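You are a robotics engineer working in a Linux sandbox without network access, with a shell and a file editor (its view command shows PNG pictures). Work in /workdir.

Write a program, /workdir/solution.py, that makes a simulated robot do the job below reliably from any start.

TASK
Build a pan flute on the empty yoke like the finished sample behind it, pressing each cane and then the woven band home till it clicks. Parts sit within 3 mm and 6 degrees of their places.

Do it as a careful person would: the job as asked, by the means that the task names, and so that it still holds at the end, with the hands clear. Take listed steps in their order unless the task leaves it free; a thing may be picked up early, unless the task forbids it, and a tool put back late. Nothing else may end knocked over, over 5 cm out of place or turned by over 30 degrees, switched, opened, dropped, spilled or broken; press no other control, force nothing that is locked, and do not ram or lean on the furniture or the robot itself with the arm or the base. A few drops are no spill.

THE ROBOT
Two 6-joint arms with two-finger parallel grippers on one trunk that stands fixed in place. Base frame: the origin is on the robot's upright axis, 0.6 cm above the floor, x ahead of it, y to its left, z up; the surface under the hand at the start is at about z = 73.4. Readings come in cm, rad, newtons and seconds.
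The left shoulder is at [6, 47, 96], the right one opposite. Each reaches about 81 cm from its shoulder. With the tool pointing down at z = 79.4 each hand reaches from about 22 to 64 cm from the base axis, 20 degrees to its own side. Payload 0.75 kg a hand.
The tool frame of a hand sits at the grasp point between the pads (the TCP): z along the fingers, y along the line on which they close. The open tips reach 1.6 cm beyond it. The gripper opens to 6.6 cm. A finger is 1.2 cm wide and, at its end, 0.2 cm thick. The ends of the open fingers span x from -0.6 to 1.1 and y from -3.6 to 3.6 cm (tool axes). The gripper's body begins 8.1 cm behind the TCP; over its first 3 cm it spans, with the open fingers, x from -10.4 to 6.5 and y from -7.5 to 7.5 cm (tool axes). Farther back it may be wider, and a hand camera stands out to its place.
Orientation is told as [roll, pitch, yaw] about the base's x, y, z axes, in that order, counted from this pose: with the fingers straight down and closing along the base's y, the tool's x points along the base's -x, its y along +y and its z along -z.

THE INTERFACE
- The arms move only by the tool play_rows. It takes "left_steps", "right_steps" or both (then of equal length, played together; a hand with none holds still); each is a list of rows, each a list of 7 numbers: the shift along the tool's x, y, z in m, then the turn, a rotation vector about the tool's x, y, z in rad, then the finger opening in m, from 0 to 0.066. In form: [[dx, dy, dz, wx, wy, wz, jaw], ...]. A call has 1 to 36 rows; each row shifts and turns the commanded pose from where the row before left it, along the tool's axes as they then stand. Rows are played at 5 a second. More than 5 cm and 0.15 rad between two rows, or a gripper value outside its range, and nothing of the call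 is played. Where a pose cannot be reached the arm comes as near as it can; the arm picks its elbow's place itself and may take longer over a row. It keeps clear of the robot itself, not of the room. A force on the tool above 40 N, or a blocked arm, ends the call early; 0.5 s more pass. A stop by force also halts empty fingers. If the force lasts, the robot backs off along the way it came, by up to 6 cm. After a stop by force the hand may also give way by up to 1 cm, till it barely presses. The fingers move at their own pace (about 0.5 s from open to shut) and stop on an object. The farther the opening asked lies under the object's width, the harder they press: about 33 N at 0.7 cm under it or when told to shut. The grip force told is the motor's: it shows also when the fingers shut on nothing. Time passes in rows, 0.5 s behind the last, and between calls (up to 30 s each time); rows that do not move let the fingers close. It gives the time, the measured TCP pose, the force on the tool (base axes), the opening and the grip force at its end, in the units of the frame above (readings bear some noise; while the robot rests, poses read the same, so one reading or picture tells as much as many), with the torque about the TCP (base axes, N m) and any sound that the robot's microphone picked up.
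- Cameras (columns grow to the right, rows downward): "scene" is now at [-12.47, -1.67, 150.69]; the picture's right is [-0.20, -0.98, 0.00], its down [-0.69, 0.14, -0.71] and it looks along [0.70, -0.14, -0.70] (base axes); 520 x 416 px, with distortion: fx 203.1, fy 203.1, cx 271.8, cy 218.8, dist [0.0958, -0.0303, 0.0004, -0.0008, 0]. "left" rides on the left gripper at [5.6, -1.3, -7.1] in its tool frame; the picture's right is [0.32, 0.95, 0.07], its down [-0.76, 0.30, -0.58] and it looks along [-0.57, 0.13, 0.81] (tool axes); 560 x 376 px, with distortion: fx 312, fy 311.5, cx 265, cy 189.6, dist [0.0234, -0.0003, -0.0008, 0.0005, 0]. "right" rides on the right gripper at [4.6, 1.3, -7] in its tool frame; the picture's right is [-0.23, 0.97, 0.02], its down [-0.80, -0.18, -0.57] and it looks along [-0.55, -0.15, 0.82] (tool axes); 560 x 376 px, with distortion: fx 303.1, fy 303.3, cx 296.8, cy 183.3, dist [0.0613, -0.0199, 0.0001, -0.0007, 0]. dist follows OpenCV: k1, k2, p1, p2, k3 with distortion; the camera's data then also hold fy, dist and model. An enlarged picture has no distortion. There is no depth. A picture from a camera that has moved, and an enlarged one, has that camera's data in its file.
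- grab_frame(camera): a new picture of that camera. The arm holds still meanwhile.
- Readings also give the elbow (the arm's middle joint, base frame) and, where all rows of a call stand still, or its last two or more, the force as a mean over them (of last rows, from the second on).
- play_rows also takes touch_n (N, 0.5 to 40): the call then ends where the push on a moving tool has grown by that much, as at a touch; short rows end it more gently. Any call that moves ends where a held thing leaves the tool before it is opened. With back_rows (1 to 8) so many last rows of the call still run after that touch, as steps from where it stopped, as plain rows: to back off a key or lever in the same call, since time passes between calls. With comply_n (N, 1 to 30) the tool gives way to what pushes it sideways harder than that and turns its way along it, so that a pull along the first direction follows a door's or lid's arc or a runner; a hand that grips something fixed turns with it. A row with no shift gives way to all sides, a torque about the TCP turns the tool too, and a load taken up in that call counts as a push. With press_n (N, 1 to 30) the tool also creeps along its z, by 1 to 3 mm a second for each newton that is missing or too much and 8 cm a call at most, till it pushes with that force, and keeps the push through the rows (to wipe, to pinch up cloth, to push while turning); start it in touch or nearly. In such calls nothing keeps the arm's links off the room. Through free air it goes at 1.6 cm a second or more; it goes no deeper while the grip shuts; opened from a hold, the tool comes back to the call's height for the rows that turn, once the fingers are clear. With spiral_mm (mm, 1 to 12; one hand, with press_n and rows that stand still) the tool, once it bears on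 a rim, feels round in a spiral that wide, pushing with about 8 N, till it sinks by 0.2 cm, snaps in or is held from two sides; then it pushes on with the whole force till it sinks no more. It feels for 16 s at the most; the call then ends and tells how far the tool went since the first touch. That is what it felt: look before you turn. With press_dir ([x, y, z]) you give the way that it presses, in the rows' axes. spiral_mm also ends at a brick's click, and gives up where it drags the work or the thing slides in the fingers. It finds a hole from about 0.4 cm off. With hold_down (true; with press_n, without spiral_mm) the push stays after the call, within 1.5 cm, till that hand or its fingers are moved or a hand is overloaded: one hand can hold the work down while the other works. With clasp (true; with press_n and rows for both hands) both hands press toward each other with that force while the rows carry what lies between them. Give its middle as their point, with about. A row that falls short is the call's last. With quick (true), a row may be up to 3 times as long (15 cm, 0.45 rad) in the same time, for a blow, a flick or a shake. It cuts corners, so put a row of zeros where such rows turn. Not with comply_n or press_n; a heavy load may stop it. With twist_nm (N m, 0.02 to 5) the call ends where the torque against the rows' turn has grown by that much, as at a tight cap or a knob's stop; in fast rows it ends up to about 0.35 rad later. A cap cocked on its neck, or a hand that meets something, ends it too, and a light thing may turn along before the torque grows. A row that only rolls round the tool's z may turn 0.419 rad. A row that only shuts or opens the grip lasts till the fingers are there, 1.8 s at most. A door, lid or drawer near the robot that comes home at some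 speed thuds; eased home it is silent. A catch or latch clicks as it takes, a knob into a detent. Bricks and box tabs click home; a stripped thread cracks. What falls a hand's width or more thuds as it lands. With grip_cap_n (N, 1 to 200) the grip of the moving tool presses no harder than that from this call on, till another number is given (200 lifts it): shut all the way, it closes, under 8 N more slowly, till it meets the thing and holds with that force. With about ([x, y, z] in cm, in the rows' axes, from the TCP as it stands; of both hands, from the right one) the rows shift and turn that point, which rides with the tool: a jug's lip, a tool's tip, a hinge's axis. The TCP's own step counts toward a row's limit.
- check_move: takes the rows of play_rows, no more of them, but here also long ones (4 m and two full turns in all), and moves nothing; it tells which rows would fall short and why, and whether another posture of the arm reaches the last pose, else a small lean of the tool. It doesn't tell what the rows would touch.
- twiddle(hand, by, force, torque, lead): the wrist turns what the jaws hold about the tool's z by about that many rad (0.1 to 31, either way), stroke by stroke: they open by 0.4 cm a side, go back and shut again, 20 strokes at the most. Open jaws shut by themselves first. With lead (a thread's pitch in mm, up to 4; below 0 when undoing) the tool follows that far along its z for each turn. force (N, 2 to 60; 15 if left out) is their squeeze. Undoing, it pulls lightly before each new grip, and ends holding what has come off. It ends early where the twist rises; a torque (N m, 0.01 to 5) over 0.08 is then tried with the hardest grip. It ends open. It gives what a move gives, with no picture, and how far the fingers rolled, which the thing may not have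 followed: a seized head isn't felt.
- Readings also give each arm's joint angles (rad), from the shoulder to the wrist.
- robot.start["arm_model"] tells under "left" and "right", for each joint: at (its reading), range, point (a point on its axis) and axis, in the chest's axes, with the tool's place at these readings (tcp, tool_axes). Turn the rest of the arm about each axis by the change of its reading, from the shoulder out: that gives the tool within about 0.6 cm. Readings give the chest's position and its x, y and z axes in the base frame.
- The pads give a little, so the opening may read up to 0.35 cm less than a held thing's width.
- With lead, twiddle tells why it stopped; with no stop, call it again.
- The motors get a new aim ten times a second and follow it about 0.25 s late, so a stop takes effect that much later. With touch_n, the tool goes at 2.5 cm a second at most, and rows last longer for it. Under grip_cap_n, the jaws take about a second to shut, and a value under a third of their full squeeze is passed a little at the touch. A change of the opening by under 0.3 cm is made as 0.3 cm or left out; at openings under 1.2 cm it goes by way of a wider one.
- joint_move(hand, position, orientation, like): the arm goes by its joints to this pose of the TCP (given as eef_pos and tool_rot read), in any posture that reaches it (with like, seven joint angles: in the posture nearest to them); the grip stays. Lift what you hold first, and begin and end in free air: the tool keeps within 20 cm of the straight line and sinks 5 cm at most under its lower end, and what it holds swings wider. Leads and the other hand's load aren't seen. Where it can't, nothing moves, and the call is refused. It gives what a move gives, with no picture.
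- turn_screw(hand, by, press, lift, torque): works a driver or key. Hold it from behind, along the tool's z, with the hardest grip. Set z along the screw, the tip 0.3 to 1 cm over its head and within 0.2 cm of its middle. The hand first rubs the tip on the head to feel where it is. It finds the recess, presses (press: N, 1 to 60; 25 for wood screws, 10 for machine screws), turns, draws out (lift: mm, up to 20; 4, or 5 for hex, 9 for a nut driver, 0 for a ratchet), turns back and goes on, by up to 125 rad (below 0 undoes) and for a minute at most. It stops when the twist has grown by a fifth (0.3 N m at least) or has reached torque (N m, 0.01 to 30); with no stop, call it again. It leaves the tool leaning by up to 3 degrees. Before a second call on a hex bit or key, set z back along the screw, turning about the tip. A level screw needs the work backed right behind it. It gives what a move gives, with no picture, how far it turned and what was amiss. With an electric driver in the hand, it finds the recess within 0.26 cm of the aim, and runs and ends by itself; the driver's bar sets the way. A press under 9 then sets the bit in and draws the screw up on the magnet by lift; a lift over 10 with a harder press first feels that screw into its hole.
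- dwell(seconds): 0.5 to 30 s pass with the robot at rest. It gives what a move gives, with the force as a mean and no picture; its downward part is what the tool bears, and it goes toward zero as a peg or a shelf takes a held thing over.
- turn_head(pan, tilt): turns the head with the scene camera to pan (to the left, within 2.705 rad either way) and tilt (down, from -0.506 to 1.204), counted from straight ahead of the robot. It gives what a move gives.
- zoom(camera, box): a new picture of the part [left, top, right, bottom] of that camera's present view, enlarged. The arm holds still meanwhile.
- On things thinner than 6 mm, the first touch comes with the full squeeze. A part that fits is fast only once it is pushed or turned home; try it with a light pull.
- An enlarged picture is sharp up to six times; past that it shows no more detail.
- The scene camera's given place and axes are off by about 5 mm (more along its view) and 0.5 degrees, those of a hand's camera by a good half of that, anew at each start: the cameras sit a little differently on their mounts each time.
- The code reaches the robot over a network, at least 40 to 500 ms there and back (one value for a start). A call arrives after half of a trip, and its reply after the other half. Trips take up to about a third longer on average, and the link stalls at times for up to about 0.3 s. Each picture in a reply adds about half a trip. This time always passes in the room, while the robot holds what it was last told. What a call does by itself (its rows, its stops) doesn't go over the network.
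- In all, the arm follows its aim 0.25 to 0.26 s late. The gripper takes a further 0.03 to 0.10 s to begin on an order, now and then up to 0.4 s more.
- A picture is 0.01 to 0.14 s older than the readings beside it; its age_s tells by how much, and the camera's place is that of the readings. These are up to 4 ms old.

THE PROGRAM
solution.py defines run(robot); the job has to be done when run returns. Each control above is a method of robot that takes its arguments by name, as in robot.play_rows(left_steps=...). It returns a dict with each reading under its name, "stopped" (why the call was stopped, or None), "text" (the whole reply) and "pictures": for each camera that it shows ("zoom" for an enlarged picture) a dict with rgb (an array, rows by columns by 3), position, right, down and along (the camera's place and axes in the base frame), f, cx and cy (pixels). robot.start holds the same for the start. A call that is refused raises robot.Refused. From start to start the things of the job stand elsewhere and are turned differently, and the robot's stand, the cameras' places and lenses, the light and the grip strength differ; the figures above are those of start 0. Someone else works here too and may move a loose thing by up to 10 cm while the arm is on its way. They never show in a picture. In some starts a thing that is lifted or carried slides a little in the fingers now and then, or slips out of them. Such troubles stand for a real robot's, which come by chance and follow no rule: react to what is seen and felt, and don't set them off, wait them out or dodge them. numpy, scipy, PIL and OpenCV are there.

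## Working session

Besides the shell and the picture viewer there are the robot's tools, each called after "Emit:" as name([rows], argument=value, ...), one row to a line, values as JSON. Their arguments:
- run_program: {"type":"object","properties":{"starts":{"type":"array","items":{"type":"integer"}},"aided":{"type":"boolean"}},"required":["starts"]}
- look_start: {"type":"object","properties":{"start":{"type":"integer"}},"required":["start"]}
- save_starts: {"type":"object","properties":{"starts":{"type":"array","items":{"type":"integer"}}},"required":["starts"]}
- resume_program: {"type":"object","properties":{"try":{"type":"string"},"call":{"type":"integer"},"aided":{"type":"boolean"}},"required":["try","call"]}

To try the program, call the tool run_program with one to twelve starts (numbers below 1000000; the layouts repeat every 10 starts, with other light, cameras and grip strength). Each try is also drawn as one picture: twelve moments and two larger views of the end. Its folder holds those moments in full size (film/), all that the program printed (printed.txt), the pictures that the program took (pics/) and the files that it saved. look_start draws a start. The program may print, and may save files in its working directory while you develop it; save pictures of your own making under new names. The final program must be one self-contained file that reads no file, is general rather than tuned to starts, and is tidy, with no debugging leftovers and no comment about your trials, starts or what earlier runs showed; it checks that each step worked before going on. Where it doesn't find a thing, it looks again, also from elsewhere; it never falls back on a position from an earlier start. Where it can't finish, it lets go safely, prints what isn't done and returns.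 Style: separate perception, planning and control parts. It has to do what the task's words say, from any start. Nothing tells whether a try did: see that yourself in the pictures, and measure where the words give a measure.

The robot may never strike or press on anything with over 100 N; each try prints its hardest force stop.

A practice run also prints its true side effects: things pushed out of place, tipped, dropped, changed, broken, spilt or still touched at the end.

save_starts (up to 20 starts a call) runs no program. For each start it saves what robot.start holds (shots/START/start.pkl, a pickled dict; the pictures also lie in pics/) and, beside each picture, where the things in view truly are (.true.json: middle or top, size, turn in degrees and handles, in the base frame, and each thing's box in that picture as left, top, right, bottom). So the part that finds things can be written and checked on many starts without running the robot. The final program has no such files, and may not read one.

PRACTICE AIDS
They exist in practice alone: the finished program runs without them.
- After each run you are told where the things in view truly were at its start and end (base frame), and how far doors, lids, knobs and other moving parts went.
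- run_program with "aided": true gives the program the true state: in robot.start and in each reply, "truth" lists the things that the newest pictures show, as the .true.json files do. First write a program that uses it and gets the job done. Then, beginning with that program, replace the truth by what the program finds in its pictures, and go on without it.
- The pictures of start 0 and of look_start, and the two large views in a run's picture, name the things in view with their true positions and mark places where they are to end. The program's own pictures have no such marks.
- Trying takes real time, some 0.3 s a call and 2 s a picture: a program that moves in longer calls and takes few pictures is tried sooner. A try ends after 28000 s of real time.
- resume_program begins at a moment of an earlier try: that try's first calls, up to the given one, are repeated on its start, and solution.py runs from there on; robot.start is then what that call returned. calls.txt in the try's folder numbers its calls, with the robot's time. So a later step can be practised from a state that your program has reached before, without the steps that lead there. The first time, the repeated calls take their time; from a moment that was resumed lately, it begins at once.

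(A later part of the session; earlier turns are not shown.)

```bash
cd /workdir && ls && wc -l src/*.py dev/*.py
```

```text
dev
pics
runs
shots
solution.py
src
start0
  185 src/00_head.py
   41 src/10_parts.py
   46 src/15_hand.py
  224 src/20_fit.py
  283 src/30_see.py
   93 src/40_kin.py
  208 src/50_plan.py
  190 src/60_arm.py
  221 src/70_job.py
   38 dev/base.py
   62 dev/bundle.py
   97 dev/dbg.py
   12 dev/exp_common.py
   30 dev/fingers.py
   13 dev/mont.py
    8 dev/off.py
   16 dev/rec.py
    9 dev/t_all.py
   29 dev/t_tilt.py
   24 dev/t_x.py
   22 dev/tools.py
    3 dev/x_body.py
 1854 total
```

```bash
cd /workdir && cat src/00_head.py src/10_parts.py src/15_hand.py
```

```text
"""Builds a pan flute: seven canes go into the yoke, then the woven band goes over them.

Lengths are in cm, angles in rad and forces in N. A pose is a 4 x 4 matrix in the base frame.
"""
import functools
import itertools
import re

import cv2
import numpy as np
from scipy.optimize import linear_sum_assignment
from scipy.spatial.transform import Rotation

# ======================================================================================
# Geometry
# ======================================================================================

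X, Y, Z = np.eye(3)
DEG = np.pi / 180


def unit(v):
    return v / np.maximum(np.linalg.norm(v, axis=-1, keepdims=True), 1e-12)


def spin(vector):
    return Rotation.from_rotvec(vector).as_matrix()


def spin_of(matrix):
    return Rotation.from_matrix(matrix).as_rotvec()


def angle_between(a, b):
    return float(np.arccos(np.clip(unit(a) @ unit(b), -1, 1)))


def align(a, b):
    """The smallest rotation that turns direction a into direction b."""
    return spin(unit(np.cross(a, b)) * angle_between(a, b))


def pose(place=(0, 0, 0), axes=np.eye(3)):
    result = np.eye(4)
    result[:3, :3], result[:3, 3] = axes, place
    return result


def inverse(frame):
    return pose(-frame[:3, :3].T @ frame[:3, 3], frame[:3, :3].T)


def carry(frame, points):
    return np.asarray(points, float) @ frame[:3, :3].T + frame[:3, 3]


def raised(frame, height):
    return pose(height * Z) @ frame


def offset(a, b):
    """The shift and the turn that lead from pose a to pose b, in base axes."""
    return np.r_[b[:3, 3] - a[:3, 3], spin_of(b[:3, :3] @ a[:3, :3].T)]


def turn_about(point, axes):
    """The motion that applies a rotation about a fixed point."""
    return pose(point - axes @ point, axes)


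def skew(v):
    return np.cross(np.eye(3), v)


class Shape:
    """A rigid body in its own frame.

    boxes: (low corner, high corner); posts: upright cones (x, y, z0, z1, r0, r1);
    rings: level circles on its surface (x, y, z, r); lines: other edges (from, to).
    """

    def __init__(self, boxes=(), posts=(), rings=(), lines=(), spacing=0.3):
        self.boxes = [(np.minimum(a, b), np.maximum(a, b)) for a, b in boxes]
        self.posts, self.spacing = list(posts), spacing
        lines, rings = list(lines), list(rings)
        for low, high in self.boxes:
            corners = np.array(list(itertools.product(*zip(low, high))))
            lines += [(corners[i], corners[i | bit])
                      for i in range(8) for bit in (1, 2, 4) if not i & bit]
        for x, y, z0, z1, r0, r1 in self.posts:
            rings += [ring for ring in ((x, y, z0, r0), (x, y, z1, r1)) if ring not in rings]
        self.edges = [self._line(*line) for line in lines] + [self._ring(*ring) for ring in rings]
        self.points = np.vstack(self.edges)[:, :3]
        self.low, self.high = self.points.min(0), self.points.max(0)

    def _line(self, a, b):
        a, b = np.array(a, float), np.array(b, float)
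        count = max(1, round(np.linalg.norm(b - a) / self.spacing))
        steps = (np.arange(count)[:, None] + 0.5) / count
        return np.hstack([a + steps * (b - a), np.tile(unit(b - a), (count, 1))])

    def _ring(self, x, y, z, r):
        turns = np.linspace(0, 2 * np.pi, max(10, round(7 * r / self.spacing)), endpoint=False)
        outward = np.column_stack([np.cos(turns), np.sin(turns), 0 * turns])
        return np.hstack([(x, y, z) + r * outward, np.cross(Z, outward)])

    def outline(self, eye):
        """Points on all edges and silhouettes for an eye there, and their directions."""
        edges = list(self.edges)
        for x, y, z0, z1, r0, r1 in self.posts:
            slope = (r1 - r0) / (z1 - z0)
            cosine = (r0 + slope * (eye[2] - z0)) / max(np.hypot(eye[0] - x, eye[1] - y), 1e-6)
            for side in (-1, 1) if abs(cosine) < 1 else ():
                turn = np.arctan2(eye[1] - y, eye[0] - x) + side * np.arccos(cosine)
                outward = np.array([np.cos(turn), np.sin(turn), 0])
                edges.append(self._line((x, y, z0) + r0 * outward, (x, y, z1) + r1 * outward))
        return np.hsplit(np.vstack(edges), 2)

    def hides(self, points, eye, skin=0.015):
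        """Which of the points the body hides from the eye."""
        ray = eye - points
        ray[np.abs(ray) < 1e-9] = 1e-9
        hidden = np.zeros(len(points), bool)

        def crosses(low, high):
            a, b = (low + skin - points) / ray, (high - skin - points) / ray
            return np.maximum(np.minimum(a, b).max(1), 0) < np.minimum(np.maximum(a, b).min(1), 1)

        if not crosses(self.low, self.high).any():
            return hidden
        for box in self.boxes:
            hidden |= crosses(*box)
        for x, y, z0, z1, r0, r1 in self.posts:
            a, b = (z0 + skin - points[:, 2]) / ray[:, 2], (z1 - skin - points[:, 2]) / ray[:, 2]
            enter, leave = np.maximum(np.minimum(a, b), 0), np.minimum(np.maximum(a, b), 1)
            slope = (r1 - r0) / (z1 - z0)
            offset, radius = points[:, :2] - (x, y), r0 - skin + slope * (points[:, 2] - z0)
            square = (ray[:, :2] ** 2).sum(1) - (slope * ray[:, 2]) ** 2
            linear = (offset * ray[:, :2]).sum(1) - radius * slope * ray[:, 2]
            constant = (offset ** 2).sum(1) - radius ** 2
            for t in (enter, leave, np.clip(-linear / (square + 1e-12), enter, leave)):
                hidden |= (enter < leave) & ((square * t + 2 * linear) * t + constant < 0)
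        return hidden

    def distance(self, points):
        """How far each point lies outside the body; negative inside."""
        gaps = [np.maximum(low - points, points - high) for low, high in self.boxes]
        for x, y, z0, z1, r0, r1 in self.posts:
            gaps.append(np.column_stack([np.hypot(points[:, 0] - x, points[:, 1] - y) - max(r0, r1),
                                         np.maximum(z0 - points[:, 2], points[:, 2] - z1)]))
        return np.min([np.linalg.norm(np.maximum(gap, 0), axis=1) + np.minimum(gap.max(1), 0)
                       for gap in gaps], axis=0)


class Body:
    """A shape at a pose."""

    def __init__(self, shape, frame=None, name=""):
        self.shape, self.frame, self.name = shape, frame, name

    def at(self, frame):
        return Body(self.shape, frame, self.name)

    @property
    def middle(self):
        return carry(self.frame, (self.shape.low + self.shape.high) / 2)

    @property
    def corners(self):
        return carry(self.frame, list(itertools.product(*zip(self.shape.low, self.shape.high))))

    def spine(self, count=9):
        """Points along the body's longest axis, and its radius round them."""
        half = (self.shape.high - self.shape.low) / 2
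        radius, way = np.median(half), self.frame[:3, half.argmax()]
        return self.middle + np.linspace(-1, 1, count)[:, None] * (half.max() - 0.6 * radius) * way, radius

    def hides(self, points, eye):
        local = inverse(self.frame)
        return self.shape.hides(carry(local, points), carry(local, eye))

    def distance(self, points):
        return self.shape.distance(carry(inverse(self.frame), points))


# ======================================================================================
# The parts. Their frames have x along the row of holes, from wide to narrow, and z up.
# ======================================================================================

CANE_NAMES = ("red", "orange", "yellow", "green", "teal", "blue", "purple")
CANE_LENGTHS = (16.5, 14.7, 13.1, 12.3, 11.0, 9.8, 8.7)
CANE_RADII = (0.95, 0.91, 0.87, 0.83, 0.79, 0.75, 0.71)
HOLES = (-6.36, -4.0, -1.72, 0.48, 2.6, 4.64, 6.6)
COLLAR_LOW, COLLAR_HIGH, CANE_SEAT = 3.6, 4.3, 0.88
YOKE_LOW, YOKE_TOP, BAND_SEAT, PEG_TOP, PEG_X = 3.1, 4.4, 5.1, 6.3, 8.5
BAND_HEIGHT, BAND_WIDTH, BAND_STRIPES = 1.6, 3.0, (0.2, 0.36, 1.24, 1.4)
RACK_TOP, RACK_FLOOR, RACK_PITCH = 2.6, 0.5, 5.2
SEAT_GAP, SEAT_TILT = 0.3, 6 * DEG
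SIDES = (-1, 1)

STAND = Shape(
    boxes=[((-13, -3.5, 0), (13, 3.5, 0.68))]
    + [((s * 7.92, -2.38, 0.68), (s * 10.5, 2.38, YOKE_LOW)) for s in SIDES]
    + [((s * 9.6, -2.38, YOKE_LOW), (s * 10.5, 2.38, 4.1)) for s in SIDES]
    + [((s * 7.92, t * 1.6, YOKE_LOW), (s * 9.6, t * 2.38, 4.1)) for s in SIDES for t in SIDES],
    rings=[(s * 11.9, 0, 0.68, 0.38) for s in SIDES])
YOKE = Shape(
    boxes=[((-9.5, -1.49, YOKE_LOW), (9.5, 1.49, YOKE_TOP))],
    posts=[(s * PEG_X, 0, *part) for s in SIDES for part in
           ((YOKE_TOP, BAND_SEAT, 0.64, 0.64), (BAND_SEAT, 6.05, 0.34, 0.34), (6.05, PEG_TOP, 0.34, 0.15))],
    rings=[(x, 0, YOKE_TOP, r + 0.03) for x, r in zip(HOLES, CANE_RADII)], spacing=0.22)
RACK = Shape(boxes=[((-10.5, -2.5, 0), (10.5, 2.5, RACK_TOP))],
             rings=[(s * 9.7, s * 1.7, RACK_TOP, 0.38) for s in SIDES])
BAND = Shape(
    boxes=[((-9.5, -BAND_WIDTH / 2, 0), (9.5, BAND_WIDTH / 2, BAND_HEIGHT))],
    rings=[(x, 0, z, r + 0.055) for x, r in zip(HOLES, CANE_RADII) for z in (0, BAND_HEIGHT)]
    + [(s * PEG_X, 0, z, 0.37) for s in SIDES for z in (0, BAND_HEIGHT)],
    lines=[[(end * 9.4, s * BAND_WIDTH / 2, z) for end in SIDES] for s in SIDES for z in BAND_STRIPES],
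    spacing=0.22)
CANES = [Shape(posts=[(0, 0, 0, COLLAR_LOW, r, r),
                      (0, 0, COLLAR_LOW, COLLAR_HIGH, r + 0.2, r + 0.2),
                      (0, 0, COLLAR_HIGH, length - 0.24, r, r),
                      (0, 0, length - 0.24, length, r, r - 0.22)], spacing=0.15)
         for length, r in zip(CANE_LENGTHS, CANE_RADII)]


# ======================================================================================
# The gripper, in its tool frame
# ======================================================================================

OPEN = 6.6
PINCH = np.array([0.3, 0.0, 0.8])  # where a part is held
TIP = np.array([0.82, 0.0, 1.6])  # the lowest corner of the fingers when the hand leans
# Cross-sections of a finger: z, least x, greatest x, inner and outer face beyond the opening.
FINGER = np.array([(1.6, -0.14, 0.82, 0.0, 0.25), (-1.4, -1.2, 1.44, 0.28, 1.49),
                   (-4.3, -2.5, 2.1, 0.65, 2.8), (-5.5, -3.0, 3.1, 0.8, 2.9),
                   (-7.2, -2.1, 2.1, 0.9, 2.9)])
PALM = [((-2.1, -7.5, -10.2), (3.1, 7.5, -7.2)), ((-3.8, -1.6, -13.6), (1.4, 1.6, -8.6)),
        ((-11.4, -2.6, -14.2), (-3.8, 2.6, -9.6)), ((-2.8, -2.8, -20.0), (2.8, 2.8, -13.6))]
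FOREARM = Shape(posts=[(0, 0, -3, 33, 3.5, 3.5)], spacing=3)


def finger_section(z):
    return [np.interp(-z, -FINGER[:, 0], FINGER[:, k]) for k in range(1, 5)]


def finger_points(jaw, side, levels):
    return np.array([(x, side * (jaw / 2 + y), z) for z in levels
                     for cut in [finger_section(z)] for x in cut[:2] for y in cut[2:]])


def fingertip_shape(jaw):
    """The edges of the fingertips that stand out in the hand's own camera."""
    lines = []
    for side in SIDES:
        corners = finger_points(jaw - 0.03, side, FINGER[:2, 0])
        lines += [corners[[0, 2]], corners[[3, 7]], corners[[0, 4]]]
    return Shape(lines=lines, spacing=0.1)


@functools.cache
def hand_shape(jaw, camera):
    """Boxes round the fingers, the palm and a camera at that place."""
    boxes = PALM + [(np.subtract(camera, 1.0), np.add(camera, 1.0))]
    for front, back in itertools.pairwise((1.6, 0.8, 0.0, -1.4, -3.0, -4.5, -7.2)):
        low, high, _, outer = finger_section(max(back, -5.5))
        inner = finger_section(front)[2]
        boxes += [((low, side * (jaw / 2 + inner), back), (high, side * (jaw / 2 + outer), front))
                  for side in SIDES]
    return Shape(boxes, spacing=1.2)
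```

```bash
cd /workdir && cat src/60_arm.py src/70_job.py
```

```text
# ======================================================================================
# Control: one arm
# ======================================================================================

class Link:
    """Passes calls on to the robot. clicks: the parts heard to snap home, less those heard to pop off."""

    def __init__(self, robot):
        self.robot, self.start, self.clicks = robot, robot.start, 0

    def call(self, control, **arguments):
        try:
            reply = getattr(self.robot, control)(**arguments)
        except self.robot.Refused as refusal:
            raise Trouble(f"{control} was refused: {refusal}") from refusal
        for sounds in re.findall("heard:(.*)", reply["text"]):
            self.clicks += sounds.count("snap") + sounds.count("click") - sounds.count("pop")
        return reply


class Arm:
    """Drives one soft arm along joint paths and keeps count of its commanded posture, the aim.

    error: the hand's true pose in the frame of the tool as read; held: the load's pose in the hand;
    drag: to which side friction holds each joint back, from -1 to 1.
    """

    STIFFNESS = np.array([60, 240, 230, 75, 80, 15]) * 100.0  # N cm / rad

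    def __init__(self, link, name):
        start = link.start
        self.link, self.name, self.side = link, name, 1 if name == "left" else -1
        chest = pose(start["chest position"], np.transpose(start["chest axes"]))
        self.nominal, self.linkage = (Linkage(start["arm_model"][name], chest) for _ in range(2))
        self.rest = self.linkage.posture(pose(self.linkage.shoulder + (30, 0, 8), TOOL_DOWN))
        self.jaw, self.load, self.held, self.error = OPEN, None, None, np.eye(4)
        self.read(start)
        self.aim, self.drag = self.q + self.sag(self.q), np.zeros(6)
        turn = Rotation.from_euler("xyz", start[name + "_tool_rot"]).as_matrix()
        self.camera = inverse(pose(start[name + "_eef_pos"], turn @ TOOL_DOWN)) @ View(start["pictures"][name]).frame

    @property
    def hand(self):
        return self.linkage.forward(self.q) @ self.error

    def seen_at(self, hand):
        self.error = inverse(self.linkage.forward(self.q)) @ hand

    def posture(self, hand):
        return self.linkage.posture(hand @ inverse(self.error))

    def shape(self, jaw):
        return hand_shape(round(jaw, 1), tuple(carry(self.camera, -1.1 * Z).round(1)))

    def bodies(self):
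        joints = self.linkage.links(self.q)[1]
        return [Body(self.shape(self.width), self.hand),
                Body(FOREARM, pose(joints[2], align(Z, joints[4] - joints[2])))]

    def read(self, reply):
        self.q = np.array(reply[self.name + "_joint angles"])[JOINTS]
        self.width = reply[self.name + "_grip_width"]
        if self.load:
            self.load.frame = self.hand @ self.held

    def sag(self, q):
        """How far the aim has to lie beyond a posture to bear the arm's weight."""
        tool, points, _ = self.linkage.links(q)
        out = unit((points[4] - points[1]) * (1, 1, 0))
        elbow, hand = (points[2] - points[1]) @ out, (0.8 * points[4] + 0.2 * tool[:3, 3] - points[2]) @ out
        return np.array([0, -0.00055 * elbow - 0.00035 * hand, -0.00038 * hand, 0, 0, 0])

    def lag(self, q):
        """How far friction keeps each moving joint behind the aim."""
        return np.array([0.0048, 0.001, 0.003, 0.0025, 0.002, 0.004]) + 0.58 * np.abs(self.sag(q))

    def play(self, aims):
        """Sends the aim through these postures, one to a row."""
        rows = []
        for a, b in itertools.pairwise([self.aim, *aims]):
            between = np.linspace(a, b, int(self.span(a, b) / 4.4) + 2)
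            for before, after in itertools.pairwise(map(self.nominal.forward, between)):
                step = inverse(before) @ after
                rows.append(np.r_[step[:3, 3] / 100, spin_of(step[:3, :3]), self.jaw / 100].tolist())
        self.aim = aims[-1]
        for first in range(0, len(rows), 36):
            reply = self.link.call("play_rows", **{self.name + "_steps": rows[first:first + 36]})
            self.read(reply)
            if reply["stopped"]:
                self.aim, self.drag = self.q + self.sag(self.q), np.zeros(6)
                raise Trouble(f"the {self.name} arm stopped: {reply['stopped']}")

    def span(self, a, b):
        """The length of the way between two postures, with turns counted as travel."""
        rates = np.array([self.linkage.jacobian(q) @ (b - a) for q in (a, (a + b) / 2, b)])
        return max(np.linalg.norm(rates[:, :3], axis=1).max(), 30 * np.linalg.norm(rates[:, 3:], axis=1).max(),
                   20 * np.abs(b - a).max(), 1e-6)

    def paced(self, postures, pace):
        """The path from here through these postures, cut into steps that ease in and out."""
        corners = np.array([self.q, *postures])
        marks = np.cumsum([0.0] + [self.span(a, b) for a, b in itertools.pairwise(corners)])
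        count = int(np.ceil(marks[-1] / pace)) + 2
        speeds = np.minimum(np.minimum(np.arange(count), np.arange(count)[::-1]) + 1, 3)
        stops = np.cumsum(speeds) / speeds.sum() * marks[-1]
        return list(np.column_stack([np.interp(stops, marks, joint) for joint in corners.T]))

    def steps(self, postures):
        """Goes through these postures, leading each joint by its sag and its friction."""
        bias, aims = self.aim - self.q - self.sag(self.q) - self.lag(self.q) * self.drag, []
        for before, q in itertools.pairwise([self.q, *postures]):
            self.drag = np.clip(self.drag + (q - before) / 0.001, -1, 1)
            aims.append(q + self.sag(q) + self.lag(q) * self.drag + bias)
        self.play(aims)

    def follow(self, postures, pace=3.5):
        self.steps(self.paced(postures, pace))

    def line_to(self, hand):
        """Postures along the straight way of the hand to this pose."""
        step = inverse(self.hand) @ hand
        shares = np.linspace(0, 1, int(np.linalg.norm(step[:3, 3]) / 1.2) + 2)[1:]
        postures = [self.posture(self.hand @ pose(share * step[:3, 3], spin(share * spin_of(step[:3, :3]))))
                    for share in shares]
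        if postures[-1] is None:
            raise Trouble(f"the {self.name} arm cannot reach there")
        return [q for q in postures if q is not None]

    def slide(self, hand, pace=1.2):
        self.follow(self.line_to(hand), pace)

    def settle(self, hand, within=0.17):
        """Slides to the pose, and again while it is missed."""
        for _ in range(4):
            self.slide(hand)
            if np.linalg.norm((hand - self.hand)[:3, 3]) < within:
                break

    def urge(self, hand, push, sways):
        """Bears upward from this pose with that force, and outward with each of the sways in turn."""
        q = self.line_to(hand)[-1]
        out = unit((hand[:3, 3] - self.linkage.shoulder) * (1, 1, 0))
        yields = self.linkage.jacobian(q)[:3] / self.STIFFNESS
        self.play([q + self.sag(q) + (push * Z + sway * out) @ yields for sway in sways])

    def relax(self):
        self.drag = np.zeros(6)
        self.play(np.linspace(self.aim, self.q + self.sag(self.q), 3)[1:])

    def lift(self, height):
        """Lifts the load straight up. One that sits tight is drawn out by a steady pull."""
        start, risen, pull = self.hand, 0.0, 0
        for _ in range(40):
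            if pull:
                self.urge(raised(start, risen), pull, np.zeros(10))
            else:
                self.slide(raised(start, height if risen else 1.4))
            gain, risen = self.hand[2, 3] - start[2, 3] - risen, self.hand[2, 3] - start[2, 3]
            if risen > height - 0.7:
                break
            if gain < (0.12 if pull else 0.7):
                pull = np.clip(pull + 4, 18, 34)
        if pull:
            self.relax()
        if risen <= height - 0.7:
            raise Trouble(f"the {self.load.name} is stuck")

    def press(self, clicks, travel, most):
        """Pushes straight down, ever harder and at last rocking, till that many clicks are counted."""
        start, sunk, push = self.hand, 0.0, 9
        while self.link.clicks < clicks and sunk < travel and push <= most:
            self.urge(raised(start, -sunk), -push, (0, 0, 0) if push < 17 else (0, 7, 7, -7, -7, 0))
            gain, sunk = start[2, 3] - self.hand[2, 3] - sunk, start[2, 3] - self.hand[2, 3]
            push += 4 * (gain < 0.3)
        self.relax()

    def reset_aim(self):
        """Sets the aim anew by the robot's own joint move, which takes an absolute pose."""
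        aim = self.q + self.sag(self.q)
        tool = self.nominal.forward(aim)
        angles = Rotation.from_matrix(tool[:3, :3] @ TOOL_DOWN).as_euler("xyz")
        self.read(self.link.call("joint_move", hand=self.name, position=tool[:3, 3].tolist(),
                                 orientation=angles.tolist(), like=np.insert(aim, 2, 0).tolist()))
        self.aim, self.drag = aim, np.zeros(6)

    def grip(self, jaw):
        self.jaw = min(jaw, OPEN)
        self.play([self.aim] * 2)


# ======================================================================================
# Control: the job
# ======================================================================================

class Job:
    """The arm nearer the yoke builds. The other passes it the far parts and lends its camera."""

    def __init__(self, robot):
        self.link, self.bench = Link(robot), Bench()
        self.arms = [Arm(self.link, name) for name in ("left", "right")]
        self.eyes = Eyes(self.link, self.bench, self.arms)
        self.planner = Planner(self.bench, self.arms, self.eyes.whole["scene"].eye)
        self.builder = self.helper = self.post = None

    def survey(self):
        for arm in self.arms:
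            arm.follow([arm.q - (0, 0.1, 0, 0, 0, 0), arm.rest])
            arm.reset_aim()
            self.eyes.mount_camera(arm)
        self.eyes.find_fixtures()
        self.eyes.find_racked()
        self.eyes.find_on_table(self.bench.band, self.eyes.from_head)
        for arm in self.arms:
            self.calibrate(arm)
        self.builder, self.helper = sorted(
            self.arms, key=lambda arm: np.linalg.norm(arm.linkage.shoulder - self.bench.yoke.middle))

    def calibrate(self, arm):
        """Learns the errors of the arm's readings from four views of the fixtures."""
        views = 0
        for q in self.planner.outlooks(arm):
            self.travel(arm, q)
            if self.eyes.find_hand(arm, tries=25000 // (1 + views))[1]:
                arm.linkage.learn(arm.q, arm.hand)
                arm.error, views = np.eye(4), views + 1
            if views == 4:
                break
        if views < 2:
            raise Trouble(f"the {arm.name} camera does not make out the fixtures")
        self.travel(arm, arm.rest)

    def travel(self, arm, goal, onward=()):
        """Takes the arm to a posture. The other arm goes to rest if it is in the way of that or of the onward poses."""
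        postures = [goal, *map(arm.posture, onward)]
        if any(q is None for q in postures):
            raise Trouble(f"the {arm.name} arm cannot reach there")
        other = self.arms[arm is self.arms[0]]
        room = min(self.planner.clearance(arm, q, arm.width, other.bodies(), arm.load, table=False) for q in postures)
        route = self.planner.route(arm, goal) if room > 2.5 else None
        if route is None and np.abs(other.q - other.rest).max() > 0.1:
            self.travel(other, other.rest)
            route = self.planner.route(arm, goal)
        if route is None:
            raise Trouble(f"no clear way for the {arm.name} arm")
        arm.follow(route)

    def pick(self, arm, part, hand):
        hold = inverse(part.frame) @ hand
        arm.jaw, arm.error = girth(part) + GRIP_ROOM, np.eye(4)
        self.travel(arm, arm.posture(hand @ pose(-STAND_OFF * Z)), [hand, raised(hand, 4.5)])
        self.eyes.sight(arm, part)
        arm.settle(part.frame @ hold)
        arm.grip(0.0)
        if not -0.8 < arm.width - girth(part) < 0.25:
            raise Trouble(f"the grip missed the {part.name}")
        arm.load, arm.held = part, inverse(arm.hand) @ part.frame
        arm.lift(4.5)
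        arm.error = np.eye(4)

    def placing(self, arm, frame):
        turned = self.planner.placing(arm, arm.load, frame, inverse(arm.held), arm.q)[1]
        if turned is None:
            raise Trouble(f"the {arm.load.name} cannot be placed by this grip")
        return turned

    def release(self, arm):
        part, arm.load = arm.load, None
        arm.grip(girth(part) + RELEASE_ROOM)
        arm.slide(arm.hand @ pose(-4 * Z))

    def put(self, arm, spot):
        """Stands the load on the table."""
        spot = self.placing(arm, spot)
        self.travel(arm, arm.posture(raised(spot, 2.5) @ inverse(arm.held)))
        self.eyes.watch(arm)
        self.touch_down(arm, spot @ inverse(arm.held))
        self.release(arm)

    def touch_down(self, arm, hand):
        """Lowers the hand through this pose in short steps, till it falls behind them."""
        for height in np.arange(0.6, -1.6, -0.3):
            arm.slide(raised(hand, height))
            if height < 0.5 and arm.hand[2, 3] - hand[2, 3] - height > 0.22:
                return
        raise Trouble("nothing was felt under the hand")

    def post_helper(self):
        """Brings the helper's camera to where it watches the yoke."""
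        if self.post is None or np.abs(self.helper.q - self.post).max() > 0.01:
            self.helper.jaw, self.helper.error = OPEN, np.eye(4)
            self.travel(self.helper, self.planner.viewpoint(self.helper, self.bench.yoke.middle + 6 * Z))
            self.eyes.find_hand(self.helper, but=[self.builder.load])
            self.post = self.helper.q

    def enter(self, cane, seat):
        """Dips the leaning cane's rim into its hole, draws it against the wall and rights it there."""
        arm, axes = self.builder, self.bench.yoke.frame[:3, :3]
        mouth, low = raised(seat, YOKE_TOP - CANE_SEAT), axes @ unit(np.array([-0.5 * arm.side, -1, 0]))

        def leaning(lean, shift, height):
            tilt = turn_about(mouth[:3, 3], spin(np.cross(Z, low) * lean * DEG))
            return pose(shift * low + height * Z) @ tilt @ mouth

        for height in (1.3, 0.9, 0.5):
            arm.slide(leaning(9, -0.15, height) @ inverse(arm.held), height)
            self.eyes.watch(arm, self.helper)
            if np.linalg.norm((cane.frame - leaning(9, -0.15, 0))[:2, 3]) < 0.22:
                break
        for _ in range(3):
            arm.slide(leaning(9, -0.15, -0.2) @ inverse(arm.held), 0.4)
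            if cane.frame[2, 3] - mouth[2, 3] < 0.15:
                break
        path = [arm.line_to(leaning(*stage) @ inverse(arm.held))[-1]
                for stage in ((9, 0.3, -0.3), (4, 0.2, -0.6), (0, 0, -0.9))]
        arm.follow(path[:1], 0.2)
        arm.follow(path[1:], 0.8)
        self.eyes.watch(arm, self.helper)
        return (inverse(mouth) @ cane.frame)[2, 3] < -0.3

    def insert(self, cane):
        arm = self.builder
        seat, back = self.placing(arm, self.bench.seat(cane)), -arm.side * self.bench.yoke.frame[:3, 0]
        above = pose(1.2 * back + (COLLAR_LOW + 3.2) * Z) @ seat
        self.travel(arm, arm.posture(above @ inverse(arm.held)))
        self.post_helper()
        for _ in range(4):
            self.eyes.watch(arm, self.helper)
            if self.enter(cane, seat):
                break
            arm.relax()
            arm.slide(above @ inverse(arm.held))
        else:
            raise Trouble(f"the {cane.name} does not go into its hole")
        arm.slide(raised(seat, 0.2) @ inverse(arm.held), 0.5)

    def thread(self, band):
        """Lowers the band over the canes, setting it straight by sight at each stage."""
        arm = self.builder
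        seat, top = self.placing(arm, self.bench.seat(band)), CANE_SEAT + CANE_LENGTHS[0] - BAND_SEAT
        self.travel(arm, arm.posture(raised(seat, top + 2.5) @ inverse(arm.held)))
        self.post_helper()
        self.eyes.watch(arm, self.helper)
        for height in (1.2, 0.9, 0.6, 0.4):
            arm.slide(raised(seat, top + height) @ inverse(arm.held), 0.5)
            self.eyes.watch(arm, self.helper)
            if np.linalg.norm(carry(band.frame - seat, HOLES[0] * X)[:2]) < 0.15:
                break
        for height in (top - 1.2, top - 2.8, top - 4.9, top - 7.2, 2.0, 0.2):
            arm.slide(raised(seat, height) @ inverse(arm.held), 0.3)
            self.eyes.watch(arm, self.helper)
            if band.frame[2, 3] - seat[2, 3] > height + 0.9:
                raise Trouble("the band is caught")

    def fetch(self, part):
        """Gets the part into the builder's hand, by way of the table if need be."""
        for _ in range(3):
            rating, hand = self.planner.transfer(self.builder, part, part.frame, self.bench.seat(part))
            better, relay = self.planner.relay(self.builder, part) if rating < 0.35 else (0, None)
            if hand is not None and better < rating + 0.1:
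                return self.pick(self.builder, part, hand)
            if relay is None:
                break
            arm, hand, spot = relay
            self.pick(arm, part, hand)
            self.put(arm, spot)
        raise Trouble(f"no way was found to take the {part.name}")

    def push_home(self, part, spot, clicks):
        """Presses on a spot on top of a part with shut fingers."""
        for arm in (self.builder, self.helper):
            hand = self.planner.pressing(arm, part, carry(part.frame, spot))[1]
            if hand is not None:
                break
        else:
            return
        hold = inverse(part.frame) @ hand
        arm.jaw = 0.0
        self.travel(arm, arm.posture(raised(hand, 2.5)), [hand])
        self.eyes.sight(arm, part)
        arm.settle(raised(part.frame @ hold, 0.5))
        arm.slide(raised(part.frame @ hold, -0.1), 0.4)
        arm.press(clicks, part.frame[2, 3] - self.bench.seat(part)[2, 3] + 0.9, 37)
        arm.slide(raised(hand, 2.5))

    def mount(self, part):
        clicks = len(self.bench.seated) + 1
        if not self.bench.engaged(part):
            self.fetch(part)
            (self.thread if part is self.bench.band else self.insert)(part)
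            if part.frame[2, 3] - self.bench.seat(part)[2, 3] < 0.7:
                self.builder.press(clicks, 1.0, 21)
            else:
                self.builder.relax()
            self.release(self.builder)
        self.secure(part, clicks)
        self.bench.seated.append(part)

    def secure(self, part, clicks):
        """Presses on the part, and then on those before it, till no click is missing, and looks at it."""
        for suspect in [part, part] + self.bench.seated[::-1]:
            ends = (PEG_X + 0.6, -PEG_X - 0.6) if suspect is self.bench.band else (0,)
            for x in ends:
                if self.link.clicks < clicks:
                    self.post_helper()
                    self.eyes.inspect(suspect, self.helper)
                    self.push_home(suspect, (x, 0, suspect.shape.high[2]), clicks)
        self.post_helper()
        if not self.eyes.inspect(part, self.helper):
            raise Trouble(f"the {part.name} is not home")
```

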